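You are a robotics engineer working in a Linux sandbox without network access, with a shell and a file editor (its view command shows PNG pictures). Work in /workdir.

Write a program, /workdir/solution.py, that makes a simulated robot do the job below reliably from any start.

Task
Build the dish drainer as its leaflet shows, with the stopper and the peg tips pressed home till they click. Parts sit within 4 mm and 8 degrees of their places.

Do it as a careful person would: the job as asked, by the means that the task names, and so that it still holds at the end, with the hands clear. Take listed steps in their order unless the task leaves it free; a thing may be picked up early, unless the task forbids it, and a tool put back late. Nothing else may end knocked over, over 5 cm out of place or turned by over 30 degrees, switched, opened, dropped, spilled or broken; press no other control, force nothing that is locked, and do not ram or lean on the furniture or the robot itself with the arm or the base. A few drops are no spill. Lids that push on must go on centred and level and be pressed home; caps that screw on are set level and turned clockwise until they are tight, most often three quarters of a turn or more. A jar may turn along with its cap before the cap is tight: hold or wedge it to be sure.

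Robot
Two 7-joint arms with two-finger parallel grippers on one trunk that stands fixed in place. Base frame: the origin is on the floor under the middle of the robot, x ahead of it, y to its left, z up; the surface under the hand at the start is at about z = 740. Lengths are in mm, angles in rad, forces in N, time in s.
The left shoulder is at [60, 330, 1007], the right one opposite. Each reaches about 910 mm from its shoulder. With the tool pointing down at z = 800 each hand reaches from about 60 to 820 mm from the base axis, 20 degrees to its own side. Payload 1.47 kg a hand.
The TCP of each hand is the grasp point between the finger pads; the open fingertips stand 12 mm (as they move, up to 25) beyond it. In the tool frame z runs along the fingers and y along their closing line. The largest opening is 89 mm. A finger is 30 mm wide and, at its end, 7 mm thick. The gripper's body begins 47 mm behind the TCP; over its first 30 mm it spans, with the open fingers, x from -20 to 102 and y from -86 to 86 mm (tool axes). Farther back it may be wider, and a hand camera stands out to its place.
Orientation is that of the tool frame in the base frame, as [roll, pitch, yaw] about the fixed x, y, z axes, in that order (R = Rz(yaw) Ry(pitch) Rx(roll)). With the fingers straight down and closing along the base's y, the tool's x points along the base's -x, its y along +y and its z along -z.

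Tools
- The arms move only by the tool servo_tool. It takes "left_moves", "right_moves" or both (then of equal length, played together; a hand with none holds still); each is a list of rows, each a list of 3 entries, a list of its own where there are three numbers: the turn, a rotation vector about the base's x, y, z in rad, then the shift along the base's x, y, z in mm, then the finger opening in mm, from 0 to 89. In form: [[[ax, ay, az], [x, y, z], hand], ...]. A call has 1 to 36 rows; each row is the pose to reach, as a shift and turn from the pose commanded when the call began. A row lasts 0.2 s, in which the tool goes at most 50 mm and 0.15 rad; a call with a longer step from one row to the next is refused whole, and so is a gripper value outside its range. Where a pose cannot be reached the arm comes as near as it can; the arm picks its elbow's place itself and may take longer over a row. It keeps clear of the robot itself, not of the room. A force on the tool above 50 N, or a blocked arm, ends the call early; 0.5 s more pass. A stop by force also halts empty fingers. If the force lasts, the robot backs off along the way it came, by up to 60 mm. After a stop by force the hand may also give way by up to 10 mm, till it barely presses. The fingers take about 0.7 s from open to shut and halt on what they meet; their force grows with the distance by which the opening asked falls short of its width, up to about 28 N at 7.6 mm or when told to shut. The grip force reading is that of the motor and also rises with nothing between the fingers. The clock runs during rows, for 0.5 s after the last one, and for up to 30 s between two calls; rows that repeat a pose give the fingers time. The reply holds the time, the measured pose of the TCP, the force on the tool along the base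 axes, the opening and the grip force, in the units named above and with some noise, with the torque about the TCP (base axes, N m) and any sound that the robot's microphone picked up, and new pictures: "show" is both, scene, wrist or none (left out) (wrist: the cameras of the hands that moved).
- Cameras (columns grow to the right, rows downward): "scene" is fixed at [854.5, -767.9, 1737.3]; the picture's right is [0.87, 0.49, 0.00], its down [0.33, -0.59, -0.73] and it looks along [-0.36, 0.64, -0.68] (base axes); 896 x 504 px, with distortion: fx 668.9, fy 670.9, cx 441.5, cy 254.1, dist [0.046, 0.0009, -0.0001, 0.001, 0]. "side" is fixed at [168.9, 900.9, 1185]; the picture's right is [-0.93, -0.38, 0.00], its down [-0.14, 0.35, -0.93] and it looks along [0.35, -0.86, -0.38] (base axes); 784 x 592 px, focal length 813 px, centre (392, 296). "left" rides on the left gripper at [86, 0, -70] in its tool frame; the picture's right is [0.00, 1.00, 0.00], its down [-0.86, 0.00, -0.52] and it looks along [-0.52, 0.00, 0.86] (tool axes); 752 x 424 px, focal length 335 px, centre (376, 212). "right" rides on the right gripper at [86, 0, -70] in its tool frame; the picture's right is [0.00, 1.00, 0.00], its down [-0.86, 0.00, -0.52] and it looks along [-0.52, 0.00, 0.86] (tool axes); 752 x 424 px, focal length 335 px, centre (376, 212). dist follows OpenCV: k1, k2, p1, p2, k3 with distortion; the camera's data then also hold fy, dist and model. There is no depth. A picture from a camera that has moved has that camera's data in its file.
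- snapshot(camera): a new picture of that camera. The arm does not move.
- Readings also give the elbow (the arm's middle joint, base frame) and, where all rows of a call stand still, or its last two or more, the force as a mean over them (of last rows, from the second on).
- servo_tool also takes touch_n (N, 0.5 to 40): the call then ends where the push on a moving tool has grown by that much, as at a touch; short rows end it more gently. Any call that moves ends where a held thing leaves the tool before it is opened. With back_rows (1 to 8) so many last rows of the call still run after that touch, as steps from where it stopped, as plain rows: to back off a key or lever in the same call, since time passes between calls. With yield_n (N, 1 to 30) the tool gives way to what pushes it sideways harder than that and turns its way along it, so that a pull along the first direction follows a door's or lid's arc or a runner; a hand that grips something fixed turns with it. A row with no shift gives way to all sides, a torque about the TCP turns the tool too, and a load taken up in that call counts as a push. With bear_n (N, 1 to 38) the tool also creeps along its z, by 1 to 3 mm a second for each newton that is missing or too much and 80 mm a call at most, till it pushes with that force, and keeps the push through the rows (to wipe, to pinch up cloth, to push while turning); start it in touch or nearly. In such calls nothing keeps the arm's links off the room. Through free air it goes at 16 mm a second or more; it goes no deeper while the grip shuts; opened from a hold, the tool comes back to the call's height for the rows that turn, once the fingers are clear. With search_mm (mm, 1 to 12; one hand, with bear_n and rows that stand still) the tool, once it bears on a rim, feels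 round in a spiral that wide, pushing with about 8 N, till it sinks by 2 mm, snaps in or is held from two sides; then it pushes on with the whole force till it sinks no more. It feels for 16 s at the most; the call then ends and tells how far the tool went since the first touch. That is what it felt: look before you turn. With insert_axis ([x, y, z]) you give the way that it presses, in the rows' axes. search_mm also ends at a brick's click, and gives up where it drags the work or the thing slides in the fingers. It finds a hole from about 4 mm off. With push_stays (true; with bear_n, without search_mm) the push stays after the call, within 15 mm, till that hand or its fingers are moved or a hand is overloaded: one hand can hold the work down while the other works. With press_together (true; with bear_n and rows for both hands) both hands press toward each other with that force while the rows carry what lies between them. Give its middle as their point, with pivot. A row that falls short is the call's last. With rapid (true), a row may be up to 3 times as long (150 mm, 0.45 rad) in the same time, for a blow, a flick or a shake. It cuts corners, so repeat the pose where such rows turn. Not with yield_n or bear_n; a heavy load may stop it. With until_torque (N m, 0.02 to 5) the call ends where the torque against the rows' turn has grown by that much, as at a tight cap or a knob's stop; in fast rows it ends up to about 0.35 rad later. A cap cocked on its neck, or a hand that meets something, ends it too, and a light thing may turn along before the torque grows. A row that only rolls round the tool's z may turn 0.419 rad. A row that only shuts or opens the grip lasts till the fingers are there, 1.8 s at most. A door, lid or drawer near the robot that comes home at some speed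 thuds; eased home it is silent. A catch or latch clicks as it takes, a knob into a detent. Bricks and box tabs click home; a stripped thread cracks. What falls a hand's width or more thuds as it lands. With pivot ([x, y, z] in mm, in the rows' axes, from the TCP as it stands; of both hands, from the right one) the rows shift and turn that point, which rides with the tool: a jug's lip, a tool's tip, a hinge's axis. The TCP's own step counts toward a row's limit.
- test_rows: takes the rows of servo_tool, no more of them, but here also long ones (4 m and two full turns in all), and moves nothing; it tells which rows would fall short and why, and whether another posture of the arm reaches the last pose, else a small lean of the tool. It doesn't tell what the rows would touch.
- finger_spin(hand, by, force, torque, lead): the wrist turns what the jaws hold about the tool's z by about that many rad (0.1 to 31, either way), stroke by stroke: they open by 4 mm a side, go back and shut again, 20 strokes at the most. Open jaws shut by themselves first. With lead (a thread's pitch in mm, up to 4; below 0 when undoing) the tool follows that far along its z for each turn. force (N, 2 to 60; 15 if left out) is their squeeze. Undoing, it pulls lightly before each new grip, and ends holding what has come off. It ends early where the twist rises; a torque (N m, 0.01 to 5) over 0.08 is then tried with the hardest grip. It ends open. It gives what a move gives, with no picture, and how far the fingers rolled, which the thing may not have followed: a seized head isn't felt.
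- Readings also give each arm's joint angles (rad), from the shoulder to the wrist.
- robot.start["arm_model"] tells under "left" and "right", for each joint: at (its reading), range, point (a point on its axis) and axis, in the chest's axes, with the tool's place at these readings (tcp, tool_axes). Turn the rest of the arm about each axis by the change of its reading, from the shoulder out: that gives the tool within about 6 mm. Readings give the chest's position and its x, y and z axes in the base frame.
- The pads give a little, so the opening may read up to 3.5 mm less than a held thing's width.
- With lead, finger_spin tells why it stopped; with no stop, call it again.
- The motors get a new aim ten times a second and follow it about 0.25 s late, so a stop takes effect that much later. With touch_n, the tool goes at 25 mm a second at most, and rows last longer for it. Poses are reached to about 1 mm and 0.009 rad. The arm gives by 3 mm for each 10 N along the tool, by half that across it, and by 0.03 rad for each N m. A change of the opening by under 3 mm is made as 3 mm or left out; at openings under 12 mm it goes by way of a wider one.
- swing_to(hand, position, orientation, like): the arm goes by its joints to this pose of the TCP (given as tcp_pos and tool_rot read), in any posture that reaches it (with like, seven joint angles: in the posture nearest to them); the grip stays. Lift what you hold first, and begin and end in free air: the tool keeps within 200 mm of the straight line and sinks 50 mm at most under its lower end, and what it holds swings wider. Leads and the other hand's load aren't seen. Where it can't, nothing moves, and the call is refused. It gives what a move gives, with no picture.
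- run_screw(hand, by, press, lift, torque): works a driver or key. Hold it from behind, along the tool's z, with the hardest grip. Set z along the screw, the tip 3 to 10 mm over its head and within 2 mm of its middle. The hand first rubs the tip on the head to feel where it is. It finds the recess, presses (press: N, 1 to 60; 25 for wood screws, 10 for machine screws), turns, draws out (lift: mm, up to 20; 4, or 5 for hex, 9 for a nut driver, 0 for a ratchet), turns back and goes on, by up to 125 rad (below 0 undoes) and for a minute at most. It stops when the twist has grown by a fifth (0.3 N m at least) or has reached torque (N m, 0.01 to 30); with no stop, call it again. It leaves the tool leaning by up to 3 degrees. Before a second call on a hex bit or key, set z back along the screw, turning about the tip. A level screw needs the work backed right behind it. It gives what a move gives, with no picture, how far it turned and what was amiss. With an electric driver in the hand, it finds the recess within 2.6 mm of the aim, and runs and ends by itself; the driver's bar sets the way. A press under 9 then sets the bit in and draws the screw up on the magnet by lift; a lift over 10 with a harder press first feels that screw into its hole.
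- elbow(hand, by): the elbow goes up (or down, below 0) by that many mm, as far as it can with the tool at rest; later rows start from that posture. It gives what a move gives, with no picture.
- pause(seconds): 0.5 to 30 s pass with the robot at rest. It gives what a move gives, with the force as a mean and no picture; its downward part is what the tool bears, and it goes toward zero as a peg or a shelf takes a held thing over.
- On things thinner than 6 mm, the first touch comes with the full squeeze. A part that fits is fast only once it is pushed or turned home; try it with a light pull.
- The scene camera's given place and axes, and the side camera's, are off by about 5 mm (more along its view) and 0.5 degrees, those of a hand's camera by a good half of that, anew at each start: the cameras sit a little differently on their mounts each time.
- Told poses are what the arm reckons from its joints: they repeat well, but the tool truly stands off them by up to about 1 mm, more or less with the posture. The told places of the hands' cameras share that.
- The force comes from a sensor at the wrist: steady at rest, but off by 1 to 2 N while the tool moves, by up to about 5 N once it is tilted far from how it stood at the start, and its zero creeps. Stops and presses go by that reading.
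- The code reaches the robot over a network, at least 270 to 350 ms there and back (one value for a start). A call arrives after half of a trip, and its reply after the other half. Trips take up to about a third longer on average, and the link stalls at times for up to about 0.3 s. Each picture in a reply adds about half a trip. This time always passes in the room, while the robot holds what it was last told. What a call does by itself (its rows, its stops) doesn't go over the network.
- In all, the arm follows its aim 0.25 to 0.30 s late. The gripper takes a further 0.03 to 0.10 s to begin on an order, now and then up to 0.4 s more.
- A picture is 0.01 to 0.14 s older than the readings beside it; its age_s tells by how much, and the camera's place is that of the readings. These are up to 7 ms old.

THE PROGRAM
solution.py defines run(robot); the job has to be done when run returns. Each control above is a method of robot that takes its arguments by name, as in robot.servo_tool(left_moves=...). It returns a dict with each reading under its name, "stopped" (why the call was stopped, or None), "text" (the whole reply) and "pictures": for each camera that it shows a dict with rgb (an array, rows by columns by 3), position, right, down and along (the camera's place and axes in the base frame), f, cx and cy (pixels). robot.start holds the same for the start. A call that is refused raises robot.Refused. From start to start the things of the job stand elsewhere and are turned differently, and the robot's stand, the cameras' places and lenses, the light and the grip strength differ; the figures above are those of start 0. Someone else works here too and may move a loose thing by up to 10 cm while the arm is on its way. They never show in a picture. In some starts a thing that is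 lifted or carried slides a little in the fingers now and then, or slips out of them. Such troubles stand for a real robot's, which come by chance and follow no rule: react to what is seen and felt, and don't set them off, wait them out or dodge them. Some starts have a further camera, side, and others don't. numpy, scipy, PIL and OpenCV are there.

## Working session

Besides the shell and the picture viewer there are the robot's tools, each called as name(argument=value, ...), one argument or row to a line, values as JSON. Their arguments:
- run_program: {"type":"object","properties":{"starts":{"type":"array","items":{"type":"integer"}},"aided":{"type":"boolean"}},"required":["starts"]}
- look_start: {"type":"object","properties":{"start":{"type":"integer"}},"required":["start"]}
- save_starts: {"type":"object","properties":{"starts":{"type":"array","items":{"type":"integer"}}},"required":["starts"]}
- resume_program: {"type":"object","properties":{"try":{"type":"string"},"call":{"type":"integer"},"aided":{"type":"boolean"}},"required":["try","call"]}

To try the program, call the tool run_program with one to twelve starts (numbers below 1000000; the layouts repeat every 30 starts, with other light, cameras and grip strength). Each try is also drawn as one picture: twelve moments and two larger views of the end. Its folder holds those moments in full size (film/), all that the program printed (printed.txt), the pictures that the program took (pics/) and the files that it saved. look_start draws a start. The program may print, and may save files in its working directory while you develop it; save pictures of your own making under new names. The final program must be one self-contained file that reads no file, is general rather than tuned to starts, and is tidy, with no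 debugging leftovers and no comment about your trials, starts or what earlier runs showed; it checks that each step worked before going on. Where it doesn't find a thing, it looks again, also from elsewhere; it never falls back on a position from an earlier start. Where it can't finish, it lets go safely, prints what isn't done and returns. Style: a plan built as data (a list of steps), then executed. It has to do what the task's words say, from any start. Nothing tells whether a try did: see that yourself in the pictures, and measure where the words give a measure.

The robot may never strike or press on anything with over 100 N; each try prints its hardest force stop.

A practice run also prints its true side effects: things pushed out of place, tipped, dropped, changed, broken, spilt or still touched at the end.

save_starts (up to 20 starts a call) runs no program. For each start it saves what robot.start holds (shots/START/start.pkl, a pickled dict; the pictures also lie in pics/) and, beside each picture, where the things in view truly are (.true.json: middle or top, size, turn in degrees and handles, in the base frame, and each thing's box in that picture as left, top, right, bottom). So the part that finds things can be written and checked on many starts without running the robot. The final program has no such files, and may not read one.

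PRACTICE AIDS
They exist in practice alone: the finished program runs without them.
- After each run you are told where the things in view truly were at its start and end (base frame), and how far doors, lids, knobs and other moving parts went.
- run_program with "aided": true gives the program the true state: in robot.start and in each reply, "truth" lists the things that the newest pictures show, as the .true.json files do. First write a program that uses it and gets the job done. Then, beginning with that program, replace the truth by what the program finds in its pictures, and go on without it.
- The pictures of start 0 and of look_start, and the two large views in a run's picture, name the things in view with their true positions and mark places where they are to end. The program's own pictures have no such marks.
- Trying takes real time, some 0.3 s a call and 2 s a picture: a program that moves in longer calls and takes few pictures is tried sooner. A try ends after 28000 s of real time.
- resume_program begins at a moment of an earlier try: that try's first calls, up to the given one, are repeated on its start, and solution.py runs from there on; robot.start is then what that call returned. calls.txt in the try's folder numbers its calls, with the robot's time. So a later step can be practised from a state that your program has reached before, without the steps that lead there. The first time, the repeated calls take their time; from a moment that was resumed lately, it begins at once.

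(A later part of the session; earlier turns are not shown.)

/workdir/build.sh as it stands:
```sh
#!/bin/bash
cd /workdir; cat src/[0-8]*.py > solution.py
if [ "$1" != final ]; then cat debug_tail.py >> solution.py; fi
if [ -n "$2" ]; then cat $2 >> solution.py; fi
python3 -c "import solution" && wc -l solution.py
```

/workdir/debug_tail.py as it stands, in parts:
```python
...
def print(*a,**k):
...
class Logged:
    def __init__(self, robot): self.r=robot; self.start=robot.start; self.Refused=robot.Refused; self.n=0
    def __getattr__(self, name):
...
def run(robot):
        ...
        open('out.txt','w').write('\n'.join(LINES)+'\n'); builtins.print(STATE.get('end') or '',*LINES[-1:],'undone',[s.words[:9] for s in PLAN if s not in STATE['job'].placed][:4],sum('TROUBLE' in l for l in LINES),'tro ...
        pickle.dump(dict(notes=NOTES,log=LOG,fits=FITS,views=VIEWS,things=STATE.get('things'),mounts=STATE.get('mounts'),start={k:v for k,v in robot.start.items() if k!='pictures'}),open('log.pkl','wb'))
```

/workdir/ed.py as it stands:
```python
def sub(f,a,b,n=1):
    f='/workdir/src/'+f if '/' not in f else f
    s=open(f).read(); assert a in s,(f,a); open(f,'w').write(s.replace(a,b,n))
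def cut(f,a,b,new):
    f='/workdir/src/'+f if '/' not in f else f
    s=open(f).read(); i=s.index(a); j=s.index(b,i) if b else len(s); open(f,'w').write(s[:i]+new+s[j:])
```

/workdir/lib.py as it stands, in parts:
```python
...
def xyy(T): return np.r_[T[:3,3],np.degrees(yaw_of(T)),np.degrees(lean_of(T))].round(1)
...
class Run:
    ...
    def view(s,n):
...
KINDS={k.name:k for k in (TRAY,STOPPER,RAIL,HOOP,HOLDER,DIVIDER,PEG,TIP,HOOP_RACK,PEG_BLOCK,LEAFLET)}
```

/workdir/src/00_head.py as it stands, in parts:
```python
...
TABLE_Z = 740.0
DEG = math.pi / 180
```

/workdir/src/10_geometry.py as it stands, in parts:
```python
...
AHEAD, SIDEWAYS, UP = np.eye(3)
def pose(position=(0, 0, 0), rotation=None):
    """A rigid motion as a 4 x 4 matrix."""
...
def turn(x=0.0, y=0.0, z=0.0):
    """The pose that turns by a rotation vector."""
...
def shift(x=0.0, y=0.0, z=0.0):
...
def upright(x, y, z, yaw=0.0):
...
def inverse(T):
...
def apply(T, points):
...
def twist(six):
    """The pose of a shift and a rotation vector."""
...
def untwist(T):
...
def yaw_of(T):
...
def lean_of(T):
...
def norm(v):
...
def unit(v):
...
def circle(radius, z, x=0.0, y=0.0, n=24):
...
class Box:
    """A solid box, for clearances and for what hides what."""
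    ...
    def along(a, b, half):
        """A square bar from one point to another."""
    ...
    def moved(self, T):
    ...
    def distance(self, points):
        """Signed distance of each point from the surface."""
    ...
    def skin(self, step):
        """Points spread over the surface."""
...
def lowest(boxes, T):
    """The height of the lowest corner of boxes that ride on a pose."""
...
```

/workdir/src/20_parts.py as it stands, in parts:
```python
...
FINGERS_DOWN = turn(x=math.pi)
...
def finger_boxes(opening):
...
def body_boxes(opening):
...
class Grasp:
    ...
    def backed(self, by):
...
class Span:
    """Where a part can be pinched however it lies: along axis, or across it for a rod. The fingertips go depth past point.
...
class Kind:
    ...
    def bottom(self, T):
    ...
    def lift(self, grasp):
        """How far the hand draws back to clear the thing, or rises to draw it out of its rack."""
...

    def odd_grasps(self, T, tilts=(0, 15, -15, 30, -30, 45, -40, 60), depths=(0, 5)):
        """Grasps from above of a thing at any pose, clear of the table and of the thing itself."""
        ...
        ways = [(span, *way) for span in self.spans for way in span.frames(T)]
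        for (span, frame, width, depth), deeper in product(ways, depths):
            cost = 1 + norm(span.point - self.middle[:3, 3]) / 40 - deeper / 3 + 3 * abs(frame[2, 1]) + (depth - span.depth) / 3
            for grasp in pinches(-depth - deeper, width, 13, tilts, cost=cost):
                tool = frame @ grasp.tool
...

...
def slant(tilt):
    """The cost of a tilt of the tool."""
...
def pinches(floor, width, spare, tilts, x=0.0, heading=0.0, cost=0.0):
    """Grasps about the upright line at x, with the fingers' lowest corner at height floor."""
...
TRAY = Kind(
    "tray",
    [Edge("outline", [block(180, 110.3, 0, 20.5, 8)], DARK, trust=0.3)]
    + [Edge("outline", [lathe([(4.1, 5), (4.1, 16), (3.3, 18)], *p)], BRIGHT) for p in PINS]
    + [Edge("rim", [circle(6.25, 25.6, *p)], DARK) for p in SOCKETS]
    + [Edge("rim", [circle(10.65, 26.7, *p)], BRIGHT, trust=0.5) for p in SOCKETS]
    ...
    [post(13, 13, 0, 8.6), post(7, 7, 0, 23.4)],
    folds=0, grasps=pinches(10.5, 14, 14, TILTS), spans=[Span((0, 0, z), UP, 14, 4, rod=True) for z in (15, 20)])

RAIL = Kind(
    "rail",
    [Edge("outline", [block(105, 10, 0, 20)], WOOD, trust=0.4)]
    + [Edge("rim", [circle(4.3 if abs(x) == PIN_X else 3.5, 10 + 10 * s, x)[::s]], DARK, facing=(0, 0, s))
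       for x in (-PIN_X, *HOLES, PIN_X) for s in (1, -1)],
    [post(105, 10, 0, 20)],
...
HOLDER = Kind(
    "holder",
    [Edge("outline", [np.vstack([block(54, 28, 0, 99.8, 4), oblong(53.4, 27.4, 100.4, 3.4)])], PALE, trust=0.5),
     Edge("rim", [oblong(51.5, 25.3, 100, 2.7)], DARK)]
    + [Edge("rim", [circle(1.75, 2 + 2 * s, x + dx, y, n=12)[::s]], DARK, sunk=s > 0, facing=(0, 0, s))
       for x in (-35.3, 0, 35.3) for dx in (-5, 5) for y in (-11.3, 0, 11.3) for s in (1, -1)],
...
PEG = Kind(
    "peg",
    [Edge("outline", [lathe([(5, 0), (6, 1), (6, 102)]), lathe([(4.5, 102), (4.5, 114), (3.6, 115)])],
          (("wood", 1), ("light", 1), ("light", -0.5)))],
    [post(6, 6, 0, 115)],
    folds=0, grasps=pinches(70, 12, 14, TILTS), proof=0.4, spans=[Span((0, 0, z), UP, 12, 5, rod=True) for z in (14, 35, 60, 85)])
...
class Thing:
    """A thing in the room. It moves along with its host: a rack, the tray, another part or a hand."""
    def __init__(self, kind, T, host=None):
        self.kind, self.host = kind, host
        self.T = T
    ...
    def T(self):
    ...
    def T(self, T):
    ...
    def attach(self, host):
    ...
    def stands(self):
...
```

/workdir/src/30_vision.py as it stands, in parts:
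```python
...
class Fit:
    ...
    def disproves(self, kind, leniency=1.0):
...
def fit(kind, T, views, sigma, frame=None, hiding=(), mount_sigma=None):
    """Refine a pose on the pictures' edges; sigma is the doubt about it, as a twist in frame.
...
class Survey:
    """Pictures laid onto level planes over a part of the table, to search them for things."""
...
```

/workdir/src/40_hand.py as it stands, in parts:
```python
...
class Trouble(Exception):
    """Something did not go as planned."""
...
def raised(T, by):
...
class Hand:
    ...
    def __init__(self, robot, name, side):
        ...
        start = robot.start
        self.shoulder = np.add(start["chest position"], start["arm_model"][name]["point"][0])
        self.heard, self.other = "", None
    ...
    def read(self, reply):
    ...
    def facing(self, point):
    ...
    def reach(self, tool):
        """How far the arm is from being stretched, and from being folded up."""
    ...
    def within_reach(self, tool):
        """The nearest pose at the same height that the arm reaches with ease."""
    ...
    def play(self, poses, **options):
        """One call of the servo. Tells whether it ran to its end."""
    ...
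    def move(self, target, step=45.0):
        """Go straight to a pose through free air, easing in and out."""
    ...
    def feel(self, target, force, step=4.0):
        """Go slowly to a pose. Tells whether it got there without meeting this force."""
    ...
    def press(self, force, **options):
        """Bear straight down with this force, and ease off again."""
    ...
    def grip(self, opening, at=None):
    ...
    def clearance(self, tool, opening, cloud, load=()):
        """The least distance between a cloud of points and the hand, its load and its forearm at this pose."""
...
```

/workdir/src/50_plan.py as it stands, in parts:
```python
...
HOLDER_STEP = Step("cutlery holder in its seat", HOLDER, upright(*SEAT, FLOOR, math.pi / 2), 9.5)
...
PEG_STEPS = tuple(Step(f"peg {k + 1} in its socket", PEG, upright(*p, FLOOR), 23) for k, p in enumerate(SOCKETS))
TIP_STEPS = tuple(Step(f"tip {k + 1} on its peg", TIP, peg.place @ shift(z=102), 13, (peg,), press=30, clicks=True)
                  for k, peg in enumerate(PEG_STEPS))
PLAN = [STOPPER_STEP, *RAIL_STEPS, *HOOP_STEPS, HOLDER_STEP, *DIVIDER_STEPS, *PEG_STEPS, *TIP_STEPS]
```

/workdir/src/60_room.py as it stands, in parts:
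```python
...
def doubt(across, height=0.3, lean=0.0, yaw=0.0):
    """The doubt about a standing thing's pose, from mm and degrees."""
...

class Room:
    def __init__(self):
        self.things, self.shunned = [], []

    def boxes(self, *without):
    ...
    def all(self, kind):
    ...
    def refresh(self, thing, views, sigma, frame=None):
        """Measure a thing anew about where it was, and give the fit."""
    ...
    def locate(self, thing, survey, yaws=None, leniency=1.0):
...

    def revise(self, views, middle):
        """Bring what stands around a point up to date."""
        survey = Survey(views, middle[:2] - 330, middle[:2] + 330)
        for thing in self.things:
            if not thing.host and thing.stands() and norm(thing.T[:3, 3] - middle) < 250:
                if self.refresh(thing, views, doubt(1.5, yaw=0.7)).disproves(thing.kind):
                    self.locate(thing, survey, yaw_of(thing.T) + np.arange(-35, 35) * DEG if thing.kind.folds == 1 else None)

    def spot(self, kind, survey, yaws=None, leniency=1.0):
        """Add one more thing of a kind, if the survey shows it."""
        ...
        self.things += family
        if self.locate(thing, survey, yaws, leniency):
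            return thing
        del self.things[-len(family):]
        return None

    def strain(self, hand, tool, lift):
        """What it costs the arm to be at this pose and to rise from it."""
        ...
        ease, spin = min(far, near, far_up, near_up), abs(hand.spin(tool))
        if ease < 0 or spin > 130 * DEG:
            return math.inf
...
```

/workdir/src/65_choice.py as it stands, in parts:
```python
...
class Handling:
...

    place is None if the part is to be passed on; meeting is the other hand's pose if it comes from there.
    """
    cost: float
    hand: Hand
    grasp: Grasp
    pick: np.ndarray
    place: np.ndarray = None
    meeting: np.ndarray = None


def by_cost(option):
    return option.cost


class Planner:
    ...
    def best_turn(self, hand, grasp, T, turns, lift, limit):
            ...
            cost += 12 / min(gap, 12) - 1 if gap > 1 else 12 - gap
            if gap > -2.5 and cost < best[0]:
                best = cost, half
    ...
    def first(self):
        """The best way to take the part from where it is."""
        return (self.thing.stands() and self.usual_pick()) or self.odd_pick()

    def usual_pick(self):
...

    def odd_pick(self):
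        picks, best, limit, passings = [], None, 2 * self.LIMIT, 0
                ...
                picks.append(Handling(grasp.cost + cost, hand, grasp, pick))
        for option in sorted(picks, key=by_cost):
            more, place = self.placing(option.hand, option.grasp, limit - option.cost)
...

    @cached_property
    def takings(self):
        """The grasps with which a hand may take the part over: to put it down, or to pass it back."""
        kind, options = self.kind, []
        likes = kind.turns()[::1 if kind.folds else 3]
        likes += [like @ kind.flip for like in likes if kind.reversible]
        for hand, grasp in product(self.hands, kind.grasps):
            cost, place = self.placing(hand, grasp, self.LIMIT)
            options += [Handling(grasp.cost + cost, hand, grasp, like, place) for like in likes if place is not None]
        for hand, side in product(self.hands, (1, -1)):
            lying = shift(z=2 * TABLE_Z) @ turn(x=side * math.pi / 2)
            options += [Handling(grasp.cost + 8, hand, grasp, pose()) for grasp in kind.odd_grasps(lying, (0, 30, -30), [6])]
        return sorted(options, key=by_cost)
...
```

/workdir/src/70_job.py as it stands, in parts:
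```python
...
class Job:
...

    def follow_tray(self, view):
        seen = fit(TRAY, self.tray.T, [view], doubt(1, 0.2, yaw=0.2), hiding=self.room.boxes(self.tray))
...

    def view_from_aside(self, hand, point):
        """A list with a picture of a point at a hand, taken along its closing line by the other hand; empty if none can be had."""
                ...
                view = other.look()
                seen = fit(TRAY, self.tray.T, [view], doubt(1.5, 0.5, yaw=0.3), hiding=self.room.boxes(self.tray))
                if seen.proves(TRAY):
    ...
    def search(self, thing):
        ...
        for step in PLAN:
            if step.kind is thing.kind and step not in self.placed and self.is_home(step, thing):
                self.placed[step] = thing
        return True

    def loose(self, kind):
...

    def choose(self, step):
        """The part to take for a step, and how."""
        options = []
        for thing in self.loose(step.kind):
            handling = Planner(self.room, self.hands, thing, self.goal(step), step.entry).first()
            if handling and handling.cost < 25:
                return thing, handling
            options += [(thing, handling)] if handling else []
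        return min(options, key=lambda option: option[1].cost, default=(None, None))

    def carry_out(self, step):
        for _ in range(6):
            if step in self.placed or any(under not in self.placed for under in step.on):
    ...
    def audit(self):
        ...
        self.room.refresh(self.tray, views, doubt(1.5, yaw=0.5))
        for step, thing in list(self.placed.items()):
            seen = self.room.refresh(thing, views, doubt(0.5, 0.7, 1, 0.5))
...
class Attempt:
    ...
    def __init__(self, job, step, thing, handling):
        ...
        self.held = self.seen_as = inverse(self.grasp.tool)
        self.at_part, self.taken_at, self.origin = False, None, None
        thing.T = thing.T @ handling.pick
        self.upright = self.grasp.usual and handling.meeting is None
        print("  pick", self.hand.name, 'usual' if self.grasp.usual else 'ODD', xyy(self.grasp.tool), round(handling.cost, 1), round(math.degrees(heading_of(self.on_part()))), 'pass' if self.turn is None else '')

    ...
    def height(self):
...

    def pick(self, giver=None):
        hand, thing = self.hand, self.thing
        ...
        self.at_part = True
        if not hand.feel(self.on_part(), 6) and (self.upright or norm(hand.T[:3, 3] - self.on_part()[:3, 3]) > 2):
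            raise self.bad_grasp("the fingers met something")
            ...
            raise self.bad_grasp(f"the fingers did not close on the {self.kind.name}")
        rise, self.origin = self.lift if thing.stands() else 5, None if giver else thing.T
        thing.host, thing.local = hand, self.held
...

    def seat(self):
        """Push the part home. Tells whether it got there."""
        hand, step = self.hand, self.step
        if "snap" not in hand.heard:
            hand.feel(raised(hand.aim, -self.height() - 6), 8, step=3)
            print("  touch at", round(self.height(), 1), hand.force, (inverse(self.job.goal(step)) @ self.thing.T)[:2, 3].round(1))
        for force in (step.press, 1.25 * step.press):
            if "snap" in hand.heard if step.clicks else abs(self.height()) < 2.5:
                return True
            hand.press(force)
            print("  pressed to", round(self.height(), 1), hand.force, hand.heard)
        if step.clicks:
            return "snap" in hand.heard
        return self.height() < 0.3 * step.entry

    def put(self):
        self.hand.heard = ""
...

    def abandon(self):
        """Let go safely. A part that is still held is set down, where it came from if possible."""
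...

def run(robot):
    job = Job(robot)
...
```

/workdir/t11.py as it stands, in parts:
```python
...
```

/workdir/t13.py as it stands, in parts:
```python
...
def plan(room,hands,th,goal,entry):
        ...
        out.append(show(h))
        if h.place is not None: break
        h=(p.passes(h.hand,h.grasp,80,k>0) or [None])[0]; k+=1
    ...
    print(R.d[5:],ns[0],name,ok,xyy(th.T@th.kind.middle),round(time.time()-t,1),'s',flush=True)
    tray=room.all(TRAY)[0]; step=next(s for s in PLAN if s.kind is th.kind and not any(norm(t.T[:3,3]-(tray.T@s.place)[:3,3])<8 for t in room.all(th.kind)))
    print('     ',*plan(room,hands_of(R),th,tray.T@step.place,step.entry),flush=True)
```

```bash
cd /workdir; cat > t23.py <<'EOF'
from lib import *
def laden(steps):
    edges=[replace(e,pieces=[apply(s.place,p) for p in e.pieces]) for s in steps if s.kind in (RAIL,HOLDER,PEG) for e in s.kind.edges]
    return replace(TRAY,edges=TRAY.edges[:-1]+edges)
bare=replace(TRAY,edges=TRAY.edges[:-1])
for d in sys.argv[1:]:
    R=Run(d); fs=[f for f in R.fits if f[1]=='tray' and 'follow' in f[10]]
    later=[f for f in fs if len(f[8])>=len(fs[-1][8])-14 and any(g[0]==f[0] and g[1] in('divider','peg','tip') for g in R.fits)]
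    T0=np.median([f[3] for f in fs[len(fs)//3:len(fs)//2]],axis=0); T0=twist(untwist(T0)); print(d,xyy(T0))
    for f in later[:24:2]:
        k=[g[1] for g in R.fits if g[0]==f[0]][-1]; v=R.view(f[0]); v.hand.mount=f[9][0][4]
        steps=[s for s in PLAN[:PLAN.index(TIP_STEPS[0] if k=='tip' else PEG_STEPS[0])]]
        hid=[b.moved(T0@s.place) for s in steps for b in s.kind.solids]; out=[]
        for K in (TRAY,bare,laden(steps)):
            t=time.time(); rs=[fit(K,shift(*o)@T0,[v],doubt(1,.2,yaw=.2),hiding=hid) for o in ((0,0,0),(0,-2,0),(2,0,0),(0,2,0))]
            P=np.array([r.T[:2,3]-T0[:2,3] for r in rs]); out.append('%s±%.1f s%.2f n%d'%(P.mean(0).round(1),np.ptp(P,axis=0).max(),rs[0].support,rs[0].count))
        print(f[0],k[:3],*out,sep=' | ')
EOF
python3 t23.py 026_start5 026_start25
```

```text
026_start5 [653.9  63.  740.4 -90.4   0.2]
455 | div | [ 0.  -0.1]±0.4 s0.81 n283 | [ 0.  -0.1]±0.4 s0.82 n260 | [-0.   0.3]±0.2 s0.70 n661
475 | div | [ 0.1 -0.5]±0.3 s0.80 n284 | [ 0.1 -0.5]±0.3 s0.82 n259 | [ 0.  -0.2]±0.1 s0.68 n690
499 | div | [0.2 0.2]±0.2 s0.79 n288 | [0.2 0.1]±0.2 s0.80 n265 | [0.1 0.3]±0.1 s0.65 n768
516 | div | [-0.1  0. ]±0.2 s0.84 n249 | [-0.1  0. ]±0.2 s0.84 n249 | [-0.2  0.3]±0.1 s0.64 n782
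533 | div | [ 0.3 -0.1]±0.2 s0.84 n275 | [ 0.3 -0.1]±0.2 s0.84 n250 | [0.2 0.2]±0.1 s0.63 n791
550 | div | [0.2 0.2]±0.2 s0.86 n274 | [0.2 0.2]±0.2 s0.85 n249 | [0.1 0.4]±0.2 s0.65 n771
581 | peg | [-1.1 -0.4]±4.4 s0.55 n170 | [-1.1  0.1]±3.9 s0.55 n122 | [-1.2  1.2]±0.1 s0.60 n405
606 | peg | [-1.2 -1.1]±0.2 s0.46 n281 | [-1.2 -1. ]±0.2 s0.51 n211 | [-0.3 -0.8]±0.3 s0.45 n525
628 | peg | [-0.6  0.3]±1.0 s0.32 n220 | [-0.8  0.2]±0.7 s0.35 n170 | [-0.4 -1.3]±0.8 s0.40 n310
645 | peg | [-0.8 -0.7]±5.2 s0.31 n222 | [-1.   0.1]±1.1 s0.33 n168 | [-0.3 -1.5]±0.8 s0.41 n311
667 | tip | [-2.1  1. ]±4.7 s0.67 n190 | [-2.1  0.8]±4.9 s0.65 n145 | [-2.2  1.8]±0.3 s0.61 n444
678 | tip | [-2.1 -0.6]±5.2 s0.58 n194 | [-2.1  0.7]±5.4 s0.64 n143 | [-2.4  1.5]±1.0 s0.59 n445
026_start25 [651.6  64.6 740.4 -89.9   0. ]
574 | div | [0.8 0.6]±0.4 s0.80 n236 | [0.8 0.6]±0.4 s0.85 n211 | [0.5 1.2]±0.1 s0.66 n678
596 | div | [0.6 0.4]±0.4 s0.83 n219 | [0.6 0.4]±0.4 s0.83 n219 | [0.7 1. ]±0.1 s0.61 n763
620 | peg | [0.1 0.7]±0.4 s0.65 n190 | [0.1 0.7]±0.5 s0.67 n143 | [0.4 0.8]±0.8 s0.61 n619
644 | peg | [ 0.6 -0.1]±0.2 s0.53 n275 | [ 0.6 -0.1]±0.2 s0.56 n209 | [0.8 0.1]±0.1 s0.64 n574
668 | peg | [0.5 0.4]±0.3 s0.42 n259 | [0.5 0.4]±0.4 s0.47 n173 | [ 0.9 -0.1]±0.2 s0.54 n511
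690 | tip | [ 0.3 -0.3]±3.3 s0.57 n252 | [0.4 0.3]±0.6 s0.63 n196 | [0.4 0.6]±0.2 s0.65 n706
716 | tip | [ 0.3 -1.5]±4.0 s0.52 n190 | [0.5 1. ]±0.9 s0.66 n145 | [0.9 0.4]±0.1 s0.69 n826
742 | tip | [ 0.2 -0.2]±3.6 s0.56 n267 | [0.2 0.6]±0.3 s0.62 n200 | [0.5 0.5]±0.1 s0.73 n619
860 | tip | [ 0.5 -0.4]±3.5 s0.58 n267 | [0.5 0.4]±0.4 s0.62 n201 | [0.7 0.3]±0.1 s0.72 n597
868 | tip | [ 0.5 -1.8]±3.5 s0.48 n282 | [0.5 0.4]±0.3 s0.62 n208 | [0.7 0.3]±0.1 s0.71 n579
```

```bash
cd /workdir; cp -r src src_bak26; cat > e.py <<'EOF'
from ed import *
sub('20_parts.py','spans=[Span((0, 0, z), UP, 14, 4, rod=True) for z in (15, 20)])',
 '''
    spans=[Span((0, 0, z), UP, 14, 4, rod=True) for z in (15, 20)] + [Span((0, 0, 7), UP, 26, 7, rod=True)])''')
sub('20_parts.py','TILTS), \n','TILTS),\n')
sub('60_room.py','self.things, self.shunned = [], []','self.things, self.shunned, self.berths = [], [], []')
sub('60_room.py','''class Room:
''','''class Room:
    """The things that are known, the hands' poses that went badly, and the berths: where loose parts stood on the table."""

''')
sub('60_room.py','''        if self.locate(thing, survey, yaws, leniency):
            return thing
''','''        if self.locate(thing, survey, yaws, leniency):
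            self.berths += [thing.T[:3, 3]] if kind.grasps else []
            return thing
''')
sub('60_room.py','''        if ease < 0 or spin''','''        if ease < -3 or min(far, near) < 0 or spin''')
cut('60_room.py','    def revise(','    def spot(','''    def revise(self, views, middle):
        """Bring what stands around a point up to date."""
        survey = Survey(views, middle[:2] - 330, middle[:2] + 330)
        for thing in self.things:
            if not thing.host and thing.stands() and norm(thing.T[:3, 3] - middle) < 250:
                if self.refresh(thing, views, doubt(1.5, yaw=0.7)).disproves(thing.kind):
                    self.locate(thing, survey, yaw_of(thing.T) + np.arange(-35, 35) * DEG if thing.kind.folds == 1 else None)

''')
cut('65_choice.py','    place is None if','def by_cost','''    place is None if the part is to be passed on; meeting is the other hand's pose if it comes from there.
    A part that lies badly is only set down again, at the pose rest, or only drawn along by the shift way.
    """
    cost: float
    hand: Hand
    grasp: Grasp
    pick: np.ndarray
    place: np.ndarray = None
    meeting: np.ndarray = None
    rest: np.ndarray = None
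    way: np.ndarray = None


''')
sub('65_choice.py','if gap > -2.5 and cost','if gap > (-2.5 if grasp.usual else 0.3) and cost')
sub('65_choice.py','''        return (self.thing.stands() and self.usual_pick()) or self.odd_pick()
''','''        usual = self.thing.stands() and self.usual_pick()
        options = [usual] if usual else [self.odd_pick(), self.standing_up(), self.dragging()]
        return min(filter(None, options), key=by_cost, default=None)
''')
cut('65_choice.py','    def odd_pick(','        for option in sorted(picks','''    @cached_property
    def odd_picks(self):
        picks = []
        for grasp, hand in product(self.kind.odd_grasps(self.thing.T), self.hands):
            cost, pick = self.best_turn(hand, grasp, self.thing.T, [pose()], self.kind.lift(grasp), self.LIMIT)
            if pick is not None:
                picks.append(Handling(grasp.cost + cost, hand, grasp, pick))
        return sorted(picks, key=by_cost)

    def odd_pick(self):
        best, limit, passings = None, 2 * self.LIMIT, 0
''')
sub('65_choice.py','for option in sorted(picks, key=by_cost):','for option in self.odd_picks:')
sub('65_choice.py','''    @cached_property
    def takings(''','''    def standing_up(self):
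        """The best way to set a small part down on a free berth, as upright as the wrist allows."""
        kind, options = self.kind, []
        for option, tilt in product(self.odd_picks if kind.small else [], range(-45, 61, 15)):
            tool, grasp = turn(y=-tilt * DEG) @ FINGERS_DOWN, option.grasp
            T = tool @ inverse(grasp.tool)
            floor = min(kind.bottom(T), lowest(finger_boxes(grasp.width), tool), lowest(body_boxes(grasp.opening), tool) - 6)
            cost = option.cost + 10 + slant(tilt) / 3 + lean_of(T) / DEG / 5 + (kind.bottom(T) - floor) / 2
            options.append(replace(option, cost=cost, rest=shift(*-T[:2, 3], -floor) @ T))
        for option in sorted(options, key=by_cost):
            rests = [upright(*berth, option.hand.facing(berth) + spin * DEG) @ option.rest
                     for berth in self.room.berths for spin in (0, 45, -45)]
            rests = [rest for rest in rests if np.linalg.norm(self.cloud - rest[:3, 3], axis=1).min() > 35]
            cost, rest = self.best_turn(option.hand, option.grasp, pose(), rests, 40, 8)
            if rest is not None:
                return replace(option, cost=option.cost + cost, rest=rest)
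        return None

    def openings(self):
        """The level shifts that the part is free to make, each with the room it gains by it, the best first."""
        T, kind = self.thing.T, self.kind
        own, floor = apply(T, kind.skin[::1 + len(kind.skin) // 150]), kind.bottom(T) + 3
        boxes = [box for box in self.room.boxes(self.thing) if box.distance(own).min() < 70 and box.skin(999)[:, 2].max() > floor]

        def gaps(way):
            return np.min([np.full(len(own), 25.0)] + [box.distance(own + way) for box in boxes], axis=0)

        start, found = gaps(0), []
        middle, edge = np.mean(self.room.berths, axis=0), np.min(self.room.berths, axis=0)[0]
        for way in np.vstack([circle(20, 0, n=16), circle(40, 0, n=16)]):
            free = all(np.minimum(gaps(share * way), 0).sum() > np.minimum(start, 0).sum() - 3 for share in np.linspace(0.1, 1, 8))
            if free and (way[0] >= 0 or (own + way)[:, 0].mean() > edge):
                found.append(((gaps(way) - start).mean() + way @ unit(middle - T[:3, 3]) / 50, way))
        return sorted(found, key=lambda pair: -pair[0])

    def dragging(self):
        """The best way to draw a part into the open with the shut fingertips pressed on top of it."""
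        if self.thing.host or (self.thing.stands() and self.kind.height > 30):
            return None
        T, touches = self.thing.T, []
        own = apply(T, self.kind.skin)
        for span, heading in product(self.kind.spans, np.arange(8) * math.pi / 4):
            point = apply(T, span.point)
            top = own[np.linalg.norm((own - point)[:, :2], axis=1) < 14, 2].max()
            touches += [replace(touch, tool=inverse(T) @ shift(*point[:2]) @ touch.tool, usual=False)
                        for touch in pinches(top, 3, 0, (0, 30), heading=heading, cost=norm(point - self.thing.middle()) / 10)]
        options = [Handling(touch.cost + self.room.strain(hand, T @ touch.tool, 40), hand, touch, pose())
                   for touch, hand in product(touches, self.hands)]
        for gain, way in self.openings()[:6]:
            for option in sorted(options, key=by_cost)[:60]:
                tools = [shift(*share * way, ) @ T @ option.grasp.backed(by) for share, by in product((0, 0.5, 1), (0, 30, 60))]
                if option.cost < math.inf and all(min(option.hand.reach(tool)) > 0 and option.hand.clearance(tool, 3, self.cloud) > 2
                                                  for tool in tools):
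                    return replace(option, cost=option.cost + (20 if gain > 2 else 70) + 10 * self.thing.drags, way=way)
        return None

    @cached_property
    def takings(''')
sub('65_choice.py','share * way, )','share * way)')
sub('20_parts.py','self.kind, self.host = kind, host','self.kind, self.host, self.drags = kind, host, 0')

# ---- the job
cut('70_job.py','    def follow_tray(','    def view_from_aside','''    def model_tray(self):
        """The holder covers the rim of its seat; from then on the parts on the tray count among its edges."""
        edges = [replace(edge, pieces=[apply(thing.local, piece) for piece in edge.pieces])
                 for thing in self.placed.values() if thing.kind in (RAIL, HOLDER, PEG) for edge in thing.kind.edges]
        self.tray.kind = replace(TRAY, edges=TRAY.edges[:-1] + edges) if HOLDER_STEP in self.placed else TRAY

    def follow_tray(self, view):
        seen = fit(self.tray.kind, self.tray.T, [view], doubt(1, 0.2, yaw=0.2), hiding=self.room.boxes(self.tray))
        if seen.count >= 100 and seen.support >= (0.6 if self.tray.kind is TRAY else 0.5):
            self.tray.T = seen.T
        elif seen.count >= 200 and seen.support < 0.25:
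            raise Trouble("the tray is not where it was")

    def check_tray(self):
        """Measure the tray anew from several sides, and give the pictures."""
        tray, views = self.tray, self.review(self.tray.T[:3, 3], 340)
        if views:
            for spread in (5, 1.5):
                found = self.room.refresh(tray, views, doubt(spread, yaw=spread / 3))
            print("  tray", xyy(tray.T), round(found.support, 2), found.count)
            if found.disproves(TRAY):
                self.room.revise(views, tray.T[:3, 3])
        return views

''')
sub('70_job.py','seen = fit(TRAY, self.tray.T, [view], doubt(1.5, 0.5','seen = fit(self.tray.kind, self.tray.T, [view], doubt(1.5, 0.5')
sub('70_job.py','''self.is_home(step, thing):
                self.placed[step] = thing
''','''self.is_home(step, thing):
                thing.attach(self.tray)
                self.placed[step] = thing
''')
cut('70_job.py','    def carry_out(','        for step, thing in list(self.placed','''    def handle(self, step, thing, handling):
        """One go at a part. Whatever comes of it, the hands are empty afterwards."""
        attempts = [Attempt(self, step, thing, handling)]
        try:
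            if handling.way is not None:
                attempts[0].drag(handling.way)
            elif handling.rest is not None:
                attempts[0].pick()
                attempts[0].berth = handling.rest
            else:
                attempts[0].pick()
                while attempts[-1].turn is None:
                    attempts.append(attempts[-1].offer(last=len(attempts) > 1))
                    attempts[-1].pick(giver=attempts[-2])
                attempts[-1].put()
                attempts[-1].let_go()
                self.placed[step] = thing
        except (Trouble, self.robot.Refused) as trouble:
            print("  TROUBLE", trouble)
        for attempt in attempts[::-1]:
            with suppress(Trouble, self.robot.Refused):
                attempt.leave()

    def carry_out(self, step):
        for _ in range(10):
            if step in self.placed or any(under not in self.placed for under in step.on):
                return
            print(step.words)
            self.model_tray()
            thing, handling = self.choose(step)
            if handling:
                self.handle(step, thing, handling)
            else:
                print("  TROUBLE no part or no grasp")
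            if step not in self.placed:
                self.check_tray()
                if not self.search(thing) and not handling:
                    return

    def audit(self):
        """Look at all that has been placed once more."""
        views = self.check_tray()
''')
cut('70_job.py','    def choose(','    def handle(','''    def choose(self, step):
        """The part to take for a step, and how; where there is no way, the part to look for."""
        things, options = self.loose(step.kind), []
        for thing in things:
            handling = Planner(self.room, self.hands, thing, self.goal(step), step.entry).first()
            if handling and handling.cost < 28:
                return thing, handling
            options += [(thing, handling)] if handling else []
        missing = things[0] if things else Thing(step.kind, self.tray.T)
        return min(options, key=lambda option: option[1].cost, default=(missing, None))

''')
sub('70_job.py','''else 'ODD', xyy''','''else 'DRAG %s' % handling.way.round() if handling.way is not None else 'RELAY %s' % xyy(handling.rest) if handling.rest is not None else 'ODD', xyy''')
sub('70_job.py','self.at_part, self.taken_at, self.origin =','self.at_part, self.taken_at, self.berth =')
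cut('70_job.py','    def pick(self','        if not hand.feel(self.on_part(), 6)','''    def approach(self):
        hand = self.hand
        hand.asked, self.taken_at = self.grasp.opening, self.on_part()
        try:
            self.job.travel(hand, hand.within_reach(self.on_part(max(self.lift, 60))))
        except Trouble as trouble:
            raise self.bad_grasp(str(trouble))
        self.confirm()
        hand.move(self.on_part(self.lift))
        self.at_part = True

    def drag(self, way):
        """Press the fingertips on the part and draw it along."""
        hand = self.hand
        self.thing.drags += 1
        self.approach()
        if hand.feel(self.on_part(), 3) and hand.feel(raised(hand.aim, -8), 3, step=2):
            raise self.bad_grasp(f"the fingertips missed the {self.kind.name}")
        hand.play([shift(*share * way) @ hand.aim for share in np.clip(np.linspace(-0.3, 1.1, 20), 0, 1)], bear_n=5, insert_axis=[0, 0, -1])
        self.thing.T = shift(*way) @ self.thing.T

    def pick(self, giver=None):
        hand, thing = self.hand, self.thing
        self.approach()
''')
sub('70_job.py','rise, self.origin =','rise, self.berth =')
cut('70_job.py','    def seat(','    def put(','''    def seat(self):
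        """Push the part home. Tells whether it got there."""
        hand, step = self.hand, self.step
        if "snap" not in hand.heard and hand.feel(raised(hand.aim, -self.height() - 12), 8, step=3):
            return step.clicks and "snap" in hand.heard
        print("  touch at", round(self.height(), 1), hand.force, (inverse(self.job.goal(step)) @ self.thing.T)[:2, 3].round(1))
        for force in (step.press, 1.25 * step.press):
            if "snap" in hand.heard if step.clicks else abs(self.height()) < 2.5:
                return True
            hand.press(force)
            print("  pressed to", round(self.height(), 1), hand.force, hand.heard)
            if step.clicks and abs(self.height()) > 6:
                break
        return "snap" in hand.heard if step.clicks else self.height() < 0.3 * step.entry

''')
cut('70_job.py','    def abandon(','def run(','''    def leave(self):
        """Let go safely. A part that is still held is set down, on its berth if possible."""
        hand, thing = self.hand, self.thing
        if thing.host is hand:
            hand.grip(hand.asked)
            if self.holds():
                hand.feel(hand.within_reach(raised(hand.aim, max(0, self.step.entry + 25 - self.height()))), 15)
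                if self.berth is not None:
                    self.job.try_travel(hand, raised(self.berth @ inverse(thing.local), self.lift), 0)
                hand.feel(raised(hand.aim, TABLE_Z - 2 - lowest(self.kind.solids, thing.T)), 4)
        if self.at_part:
            self.release()


''')
EOF
python3 e.py; ./build.sh; sed -i 's/h.cost,.pass. if h.place is None else .put.)/h.cost,"drag %s"%h.way.round() if h.way is not None else "relay %s"%xyy(h.rest) if h.rest is not None else "pass" if h.place is None else "put")/; s/if h.place is not None: break/if h.place is not None or h.way is not None or h.rest is not None: break/' t13.py
sed -i 's/        tray=room.all(TRAY)\[0\]; step/        room.berths=[t[:3,3] for n,t in R.things if n in("rail","holder","tip","stopper")]; tray=room.all(TRAY)[0]; step/' t17.py
python3 t14.py 025_start17: | tail -4; python3 t14.py 025_start3: | tail -3;  python3 t14.py 026_start25: | head -5
```

```text
2131 solution.py
025_start17 [(0, 'rail', 114, 4), (1, 'rail', 134, 4), (2, 'rail', 169, 4), (3, 'rail', 185, 4), (4, 'rail', 215, 4), (5, 'rail', 231, 4), (6, 'rail', 258, 4), (7, 'rail', 274, 4)]
025_start3 [(0, 'divider', 118, 4), (1, 'divider', 134, 4), (2, 'divider', 204, 4), (3, 'divider', 219, 4), (4, 'divider', 250, 4), (5, 'divider', 266, 4), (6, 'divider', 294, 4), (7, 'divider', 310, 4)]
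026_start25 [(0, 'stopper', 92, 4), (1, 'stopper', 108, 4), (2, 'stopper', 147, 4), (3, 'stopper', 162, 4), (4, 'stopper', 186, 4), (5, 'stopper', 202, 4), (6, 'stopper', 226, 4), (7, 'stopper', 242, 4), (8, 'stopper', 265, 4), (9, 'stopper', 281, 4), (10, 'stopper', 305, 4), (11, 'stopper', 321, 4), (12, 'tip', 756, 4), (13, 'tip', 772, 4), (14, 'tip', 815, 4), (15, 'tip', 831, 4), (16, 'stopper', 901, 4), (17, 'stopper', 917, 4)]
```

```bash
cd /workdir; python3 t17.py 025_start17:1,7 025_start3:1,7 026_start25:1,3 2>&1 | cut -c1-260
```

```text
025_start17 1 rail [389.7  22.7 750.   97.9   3.8] 76 grasps; gaps [33.1 33.1 32.8 32.2 32.2 32.1] tilt 0 | left usual [ -0.  -0.  29. 180. 180.] cost 2.7 put 0.2
025_start17 7 rail [464.8  77.  755.8  85.8  86. ] 148 grasps; gaps [-1.3 -1.3 -1.4 -1.4 -1.6 -1.6] tilt 0 | left odd [  -0.2   35.1   12.4 -175.1   94. ] cost 70.0 drag [ 0. 20.  0.] 5.0
025_start3 1 divider [ 440.8 -265.6  742.8   93.7   90. ] 80 grasps; gaps [-2.  -2.  -2.  -2.2 -2.3 -2.3] tilt 0 | right odd [ 0. 26. 56. -0. 90.] cost 71.2 drag [40.  0.  0.] 2.4
025_start3 7 divider [ 439.8 -265.7  742.7   93.8   90. ] 80 grasps; gaps [-1.7 -1.7 -1.7 -1.7 -1.8 -1.8] tilt 0 | right odd [   0.   26.   56. -180.   90.] cost 70.0 drag [40.  0.  0.] 2.3
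026_start25 1 stopper [557.  -83.5 759.7 124.6  44. ] 24 grasps; gaps [4.6 4.6 3.8 3.4 3.  1.3] tilt 14 | right odd [ -16.5  -13.8   36.1 -140.1  150. ] cost 14.5 put 1.6
026_start25 3 stopper [609.  -92.5 756.2  88.7 115.8] 25 grasps; gaps [ 1.9 -1.4 -1.4 -1.4 -1.4 -1.4] tilt 34 | left odd [ -18.1   -3.6   -9.  -168.8   30. ] cost 42.9 relay [ 563.7 -218.4  753.2  -92.4   90. ] 1.0
```

```bash
cd /workdir; cat > t24.py <<'EOF'
from t13 import *
ims=[]
for a in sys.argv[1:]:
    d,i=a.split(':'); R=Run(d)
    name,T,ns,known=R.notes[int(i)]; k=KINDS[name]
    room=Room(); room.things=[Thing(KINDS[n],t) for n,t in known]; th=Thing(k,T); room.things.append(th)
    room.berths=[t[:3,3] for n,t in R.things if n in("rail","holder","tip","stopper")]
    p=Planner(room,hands_of(R),th,T,10); print([(round(g,1),w[:2].round()) for g,w in p.openings()[:6]])
    im=np.zeros((400,400,3),np.uint8); c=th.middle()
    for P,col in((p.cloud,None),(apply(T,k.skin),(0,0,255))):
        for q in P[np.argsort(P[:,2])]:
            h=int(min(255,60+8*(q[2]-740))); cv2.circle(im,(int(200-1.5*(q[1]-c[1])),int(200-1.5*(q[0]-c[0]))),1,col or (h,h,h),-1)
    ims.append(im)
cv2.imwrite('view/m.png',np.hstack(ims))
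EOF
python3 t24.py 025_start17:7 025_start3:7 026_start25:3
```

```text
[(np.float64(0.4), array([ 0., 20.])), (np.float64(0.3), array([ 0., 40.])), (np.float64(-0.0), array([ -0., -20.]))]
[(np.float64(0.3), array([-20.,   0.])), (np.float64(0.0), array([40.,  0.])), (np.float64(-0.3), array([20.,  0.])), (np.float64(-0.6), array([-40.,   0.])), (np.float64(-1.4), array([-18.,  -8.])), (np.float64(-2.3), array([18., -8.]))]
[(np.float64(1.4), array([ 8., 18.])), (np.float64(1.0), array([15., 37.])), (np.float64(0.3), array([14., 14.])), (np.float64(-0.8), array([40.,  0.])), (np.float64(-1.0), array([18.,  8.])), (np.float64(-2.0), array([20.,  0.]))]
```

View /workdir/view/m.png

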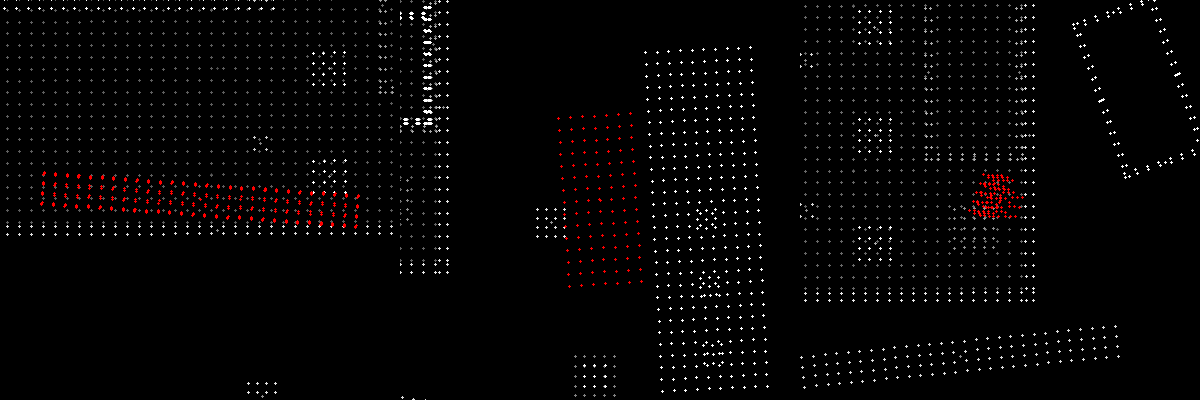

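```bash
cd /workdir; cat > e.py <<'EOF'
from ed import *
cut('65_choice.py','    def openings(','    def dragging(','''    def ways_out(self):
        """Paths of level shifts along which the part is free to slide, each with the room it gains by it, the best first."""
        T, kind = self.thing.T, self.kind
        own, floor = apply(T, kind.skin[::1 + len(kind.skin) // 200]), kind.bottom(T) + 3
        boxes = [box for box in self.room.boxes(self.thing) if box.distance(own).min() < 110 and box.skin(999)[:, 2].max() > floor]
        axis = max(T[:3, :3].T, key=lambda axis: norm(axis[:2]))
        shifts = {cell: apply(turn(z=math.atan2(axis[1], axis[0])), (5 * cell[0], 5 * cell[1], 0)) for cell in product(range(-16, 17), repeat=2)}

        def gaps(cell):
            return np.min([np.full(len(own), 25.0)] + [box.distance(own + shifts[cell]) for box in boxes], axis=0)

        start, berths, middle = gaps((0, 0)), np.array(self.room.berths), self.thing.middle()
        paths, queue, found = {(0, 0): []}, [(0, 0)], []
        for i, j in queue:
            for cell in product((i, i - 1, i + 1), (j, j - 1, j + 1)):
                if cell in shifts and cell not in paths:
                    way, room = shifts[cell], gaps(cell)
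                    paths[cell] = paths[i, j] + [way]
                    on_table = middle[0] + way[0] >= min(middle[0] - 5, berths[:, 0].min())
                    if on_table and room.min() > np.clip(start.min(), -1, 0) - 1 and len(paths[cell]) < 25:
                        queue.append(cell)
                        inward = way @ unit(berths.mean(axis=0) - middle)
                        found.append(((room - start).mean() + inward / 50 - len(paths[cell]) / 8, paths[cell]))
        return sorted((pair for pair in found if len(pair[1]) > 2), key=lambda pair: -pair[0])

''')
cut('65_choice.py','        for gain, way in self.openings','        return None\n\n    @cached_property\n    def takings','''        for (gain, way), option in product(self.ways_out()[:100:10], sorted(options, key=by_cost)[:40]):
            hand = option.hand
            tools = [shift(*at) @ T @ option.grasp.backed(by) for at in [np.zeros(3), *way[::-3]] for by in (0, 30, 60)]
            if option.cost < math.inf and all(min(hand.reach(tool)) > 0 and hand.clearance(tool, 3, self.cloud) > 2 for tool in tools):
                return replace(option, cost=option.cost + (20 if gain > 2 else 60) + 10 * self.thing.drags, way=way)
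''')
sub('65_choice.py','only drawn along by the shift way.','only drawn along a way of shifts.')
sub('65_choice.py','    way: np.ndarray = None','    way: list = None')
sub('70_job.py','''        hand.play([shift(*share * way) @ hand.aim for share in np.clip(np.linspace(-0.3, 1.1, 20), 0, 1)], bear_n=5, insert_axis=[0, 0, -1])
        self.thing.T = shift(*way) @ self.thing.T''','''        hand.play([hand.aim] * 4 + [shift(*at) @ hand.aim for at in way + way[-1:]], bear_n=5, insert_axis=[0, 0, -1])
        self.thing.T = shift(*way[-1]) @ self.thing.T''')
sub('70_job.py','handling.way.round()','handling.way[-1].round()')
sub('/workdir/t13.py','h.way.round()','h.way[-1].round()')
sub('20_parts.py','depths=(0, 5)):','depths=(0, 5), spares=(13, 7)):')
sub('20_parts.py','deeper in product(ways, depths):','deeper, spare in product(ways, depths, spares):')
sub('20_parts.py','width, 13, tilts, cost=cost):','width, spare, tilts, cost=cost + (13 - spare) / 2):')
sub('65_choice.py','(0, 30, -30), [6])','(0, 30, -30), [6], [13])')
EOF
python3 e.py; ./build.sh; python3 t17.py 025_start17:7 025_start3:7 026_start25:1,3 2>&1 | cut -c1-330
```

```text
2138 solution.py
025_start17 7 rail [464.8  77.  755.8  85.8  86. ] 296 grasps; gaps [-1.3 -1.3 -1.3 -1.3 -1.3 -1.3] tilt 0 | left odd [  -0.2   35.1   12.4 -175.1   94. ] cost 20.0 drag [63. 36.  0.] 9.9
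025_start3 7 divider [ 439.8 -265.7  742.7   93.8   90. ] 160 grasps; gaps [-1.3 -1.3 -1.7 -1.7 -1.7 -1.7] tilt 0 | right odd [   0.   26.   56. -180.   90.] cost 20.0 drag [78. 35.  0.] 3.5
026_start25 1 stopper [557.  -83.5 759.7 124.6  44. ] 48 grasps; gaps [4.6 4.6 4.4 4.4 3.8 3.6] tilt 14 | right odd [ -16.5  -13.8   36.1 -140.1  150. ] cost 14.5 put 2.0
026_start25 3 stopper [609.  -92.5 756.2  88.7 115.8] 50 grasps; gaps [ 2.2  1.9 -1.1 -1.4 -1.4 -1.4] tilt 0 | right odd [-39.5  -7.9  -4.5  49.8  64.2] cost 20.4 drag [64. 13.  0.] 2.0
```

```bash
cd /workdir; cat > e.py <<'EOF'
from ed import *
sub('65_choice.py','''        boxes = [box for box in self.room.boxes(self.thing) if box.distance(own).min() < 110 and box.skin(999)[:, 2].max() > floor]
''','''        boxes = [Box(box.T, np.maximum(box.half, 3)) for box in self.room.boxes(self.thing)
                 if box.distance(own).min() < 110 and box.skin(999)[:, 2].max() > floor]
''')
sub('65_choice.py','room.min() > np.clip(start.min(), -1, 0) - 1 and','(room[start > -0.5] > -1.5).all() and')
sub('65_choice.py','(20 if gain > 2 else 60) + 10 * self.thing.drags','(60 if gain < 2 else 45 if self.kind.small else 20) + 10 * self.thing.drags')
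EOF
python3 e.py; python3 t17.py 025_start17:7 025_start3:7 026_start25:3 2>&1 | cut -c1-330
cat > exp6.py <<'EOF'
# replay of stored bad drops is by resume; here: small parts dropped on purpose
exec(open('/workdir/exp5.py').read()) if False else None
EOF
grep -n "INJECT\|FOUND" runs/025_start17/out.txt runs/025_start3/out.txt | cut -c1-110; grep -n "" runs/025_start17/calls.txt | sed -n '150,166p' | cut -c1-100
```

```text
025_start17 7 rail [464.8  77.  755.8  85.8  86. ] 296 grasps; gaps [-1.3 -1.3 -1.3 -1.3 -1.3 -1.3] tilt 0 | left odd [  -0.2   35.1   12.4 -175.1   94. ] cost 20.0 drag [62. 31.  0.] 10.0
025_start3 7 divider [ 439.8 -265.7  742.7   93.8   90. ] 160 grasps; gaps [-1.3 -1.3 -1.7 -1.7 -1.7 -1.7] tilt 0 | right odd [   0.   26.   56. -180.   90.] cost 20.0 drag [78. 35.  0.] 4.0
026_start25 3 stopper [609.  -92.5 756.2  88.7 115.8] 50 grasps; gaps [ 2.2  1.9 -1.1 -1.4 -1.4 -1.4] tilt 34 | left odd [ -18.1   -3.6   -9.  -168.8   30. ] cost 42.9 relay [ 563.7 -218.4  753.2  -92.4   90. ] 2.1
runs/025_start17/out.txt:36:  FOUND rail [389.7  22.7 750.   97.9   3.8] None
runs/025_start17/out.txt:42:  INJECT drop 7 16
runs/025_start17/out.txt:46:  FOUND rail [465.1  77.  757.2  85.9  86.2] None
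runs/025_start17/out.txt:52:  FOUND rail [464.7  77.1 755.3 -94.1  90. ] None
runs/025_start17/out.txt:58:  FOUND rail [464.8  77.  755.8  85.8  86. ] None
runs/025_start3/out.txt:37:  INJECT drop 38 49
runs/025_start3/out.txt:41:  FOUND divider [ 440.8 -265.6  742.8   93.7   90. ] None
runs/025_start3/out.txt:204:  FOUND divider [ 439.8 -265.7  742.2   93.8   90. ] None
runs/025_start3/out.txt:210:  FOUND divider [ 439.8 -265.6  742.    93.8   90. ] None
runs/025_start3/out.txt:216:  FOUND divider [ 439.8 -265.7  742.7   93.8   90. ] None
150:150 372.5 s swing_to
151:151 372.9 s test_rows
152:152 378.7 s servo_tool
153:153 381.2 s servo_tool
154:154 381.5 s snapshot
155:155 383.1 s servo_tool
156:156 385.8 s servo_tool
157:157 386.2 s snapshot
158:158 388.2 s servo_tool
159:159 390.8 s servo_tool
160:160 392.3 s servo_tool
161:161 394.0 s servo_tool
162:162 395.7 s servo_tool
163:163 397.4 s servo_tool
164:164 399.3 s servo_tool
165:165 400.9 s servo_tool
166:166 401.3 s test_rows
```

```bash
cd /workdir; echo "PLAN[:]=list(RAIL_STEPS); STATE['most']=4" > exp6.py; ./build.sh dbg exp6.py
```

```text
2140 solution.py
```

resume_program(
  try="runs/025_start17",
  call=165,
)

```text
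start 17: the program crashed; ended at 401 s after 0 calls; force stops 0; side effects: none; picture: runs/027_start17/film.png
truly, at the start (base frame, mm): bamboo rail middle [350.0, 217.0, 750.0], turned -76.0 degrees; bamboo rail middle [400.0, -33.0, 750.0], turned -81.0 degrees; plate hoop middle [429.0, 353.0, 794.0], turned -2.0 degrees; plate hoop middle [465.0, 352.0, 794.0], turned -2.0 degrees; plate hoop middle [501.0, 351.0, 794.0], turned -2.0 degrees; plate hoop middle [537.0, 350.0, 794.0], turned -2.0 degrees; plate hoop middle [573.0, 349.0, 794.0], turned -2.0 degrees; plate hoop middle [609.0, 348.0, 794.0], turned -2.0 degrees; glass peg middle [555.0, -303.0, 801.0], turned 93.0 degrees; glass peg middle [510.0, -306.0, 801.0], turned 93.0 degrees; glass peg middle [465.0, -308.0, 801.0], turned 93.0 degrees; cream cutlery holder middle [761.0, -225.0, 790.0], turned 3.0 degrees; divider middle [599.0, -301.0, 800.0], turned -87.0 degrees; divider middle [643.0, -299.0, 800.0], turned -87.0 degrees; peg tip middle [334.0, 35.0, 750.0], turned -6.0 degrees; peg tip middle [405.0, -188.0, 750.0], turned -163.0 degrees
truly, at the end (base frame, mm): bamboo rail middle [602.0, 133.0, 755.0], turned -90.0 degrees; bamboo rail middle [464.0, 76.0, 755.0], turned -94.0 degrees; plate hoop middle [429.0, 353.0, 794.0], turned -2.0 degrees; plate hoop middle [465.0, 352.0, 794.0], turned -2.0 degrees; plate hoop middle [501.0, 351.0, 794.0], turned -2.0 degrees; plate hoop middle [537.0, 350.0, 794.0], turned -2.0 degrees; plate hoop middle [573.0, 349.0, 794.0], turned -2.0 degrees; plate hoop middle [609.0, 348.0, 794.0], turned -2.0 degrees; glass peg middle [555.0, -303.0, 801.0], turned 93.0 degrees; glass peg middle [510.0, -306.0, 801.0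], turned 93.0 degrees; glass peg middle [465.0, -308.0, 801.0], turned 93.0 degrees; cream cutlery holder middle [761.0, -225.0, 790.0], turned 3.0 degrees; divider middle [599.0, -301.0, 800.0], turned -87.0 degrees; divider middle [643.0, -299.0, 800.0], turned -87.0 degrees; peg tip middle [334.0, 35.0, 750.0], turned -6.0 degrees; peg tip middle [405.0, -188.0, 750.0], turned -163.0 degrees
Traceback (most recent call last):
  File "solution.py", line 2138, in run
    open('out.txt','w').write('\n'.join(LINES)+'\n'); builtins.print(STATE.get('end') or '',*LINES[-1:],'undone',[s.words[:9] for s in PLAN if s not in STATE['job'].placed][:4],sum('TROUBLE' in l for l in LINES),'troubles')
                                                                                                                                                        ~~~~~^^^^^^^
KeyError: 'job'
```

```bash
cd /workdir; python3 - <<'EOF'
import pickle
s=pickle.load(open('runs/025_start17/log.pkl','rb'))['start']
print({k:v['point'][0] for k,v in s['arm_model'].items() if k in('left','right')}, s['chest position'])
s=open('debug_tail.py').read()
s=s.replace("self.Refused=robot.Refused; self.n=0","""self.Refused=robot.Refused; self.n=0; self.resumed()
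    def resumed(self):
        if self.start.get('t')==0.0: return
        s=dict(self.r.pause(seconds=0.5)); s['pictures']={c:self.r.snapshot(camera=c)['pictures'][c] for c in('left','right')}
        s.setdefault('arm_model',self.start.get('arm_model') or {'left':{'point':[[60,330,0]]},'right':{'point':[[60,-330,0]]}}); self.start=s; STATE['start']=s""")
s=s.replace("robot.start.items()","STATE.get('start',robot.start).items()")
open('debug_tail.py','w').write(s)
EOF
./build.sh dbg exp6.py
```

```text
{'left': [60.0, 330.0, 0.0], 'right': [60.0, -330.0, 0.0]} [0.2, 0.1, 1006.9]
2144 solution.py
```

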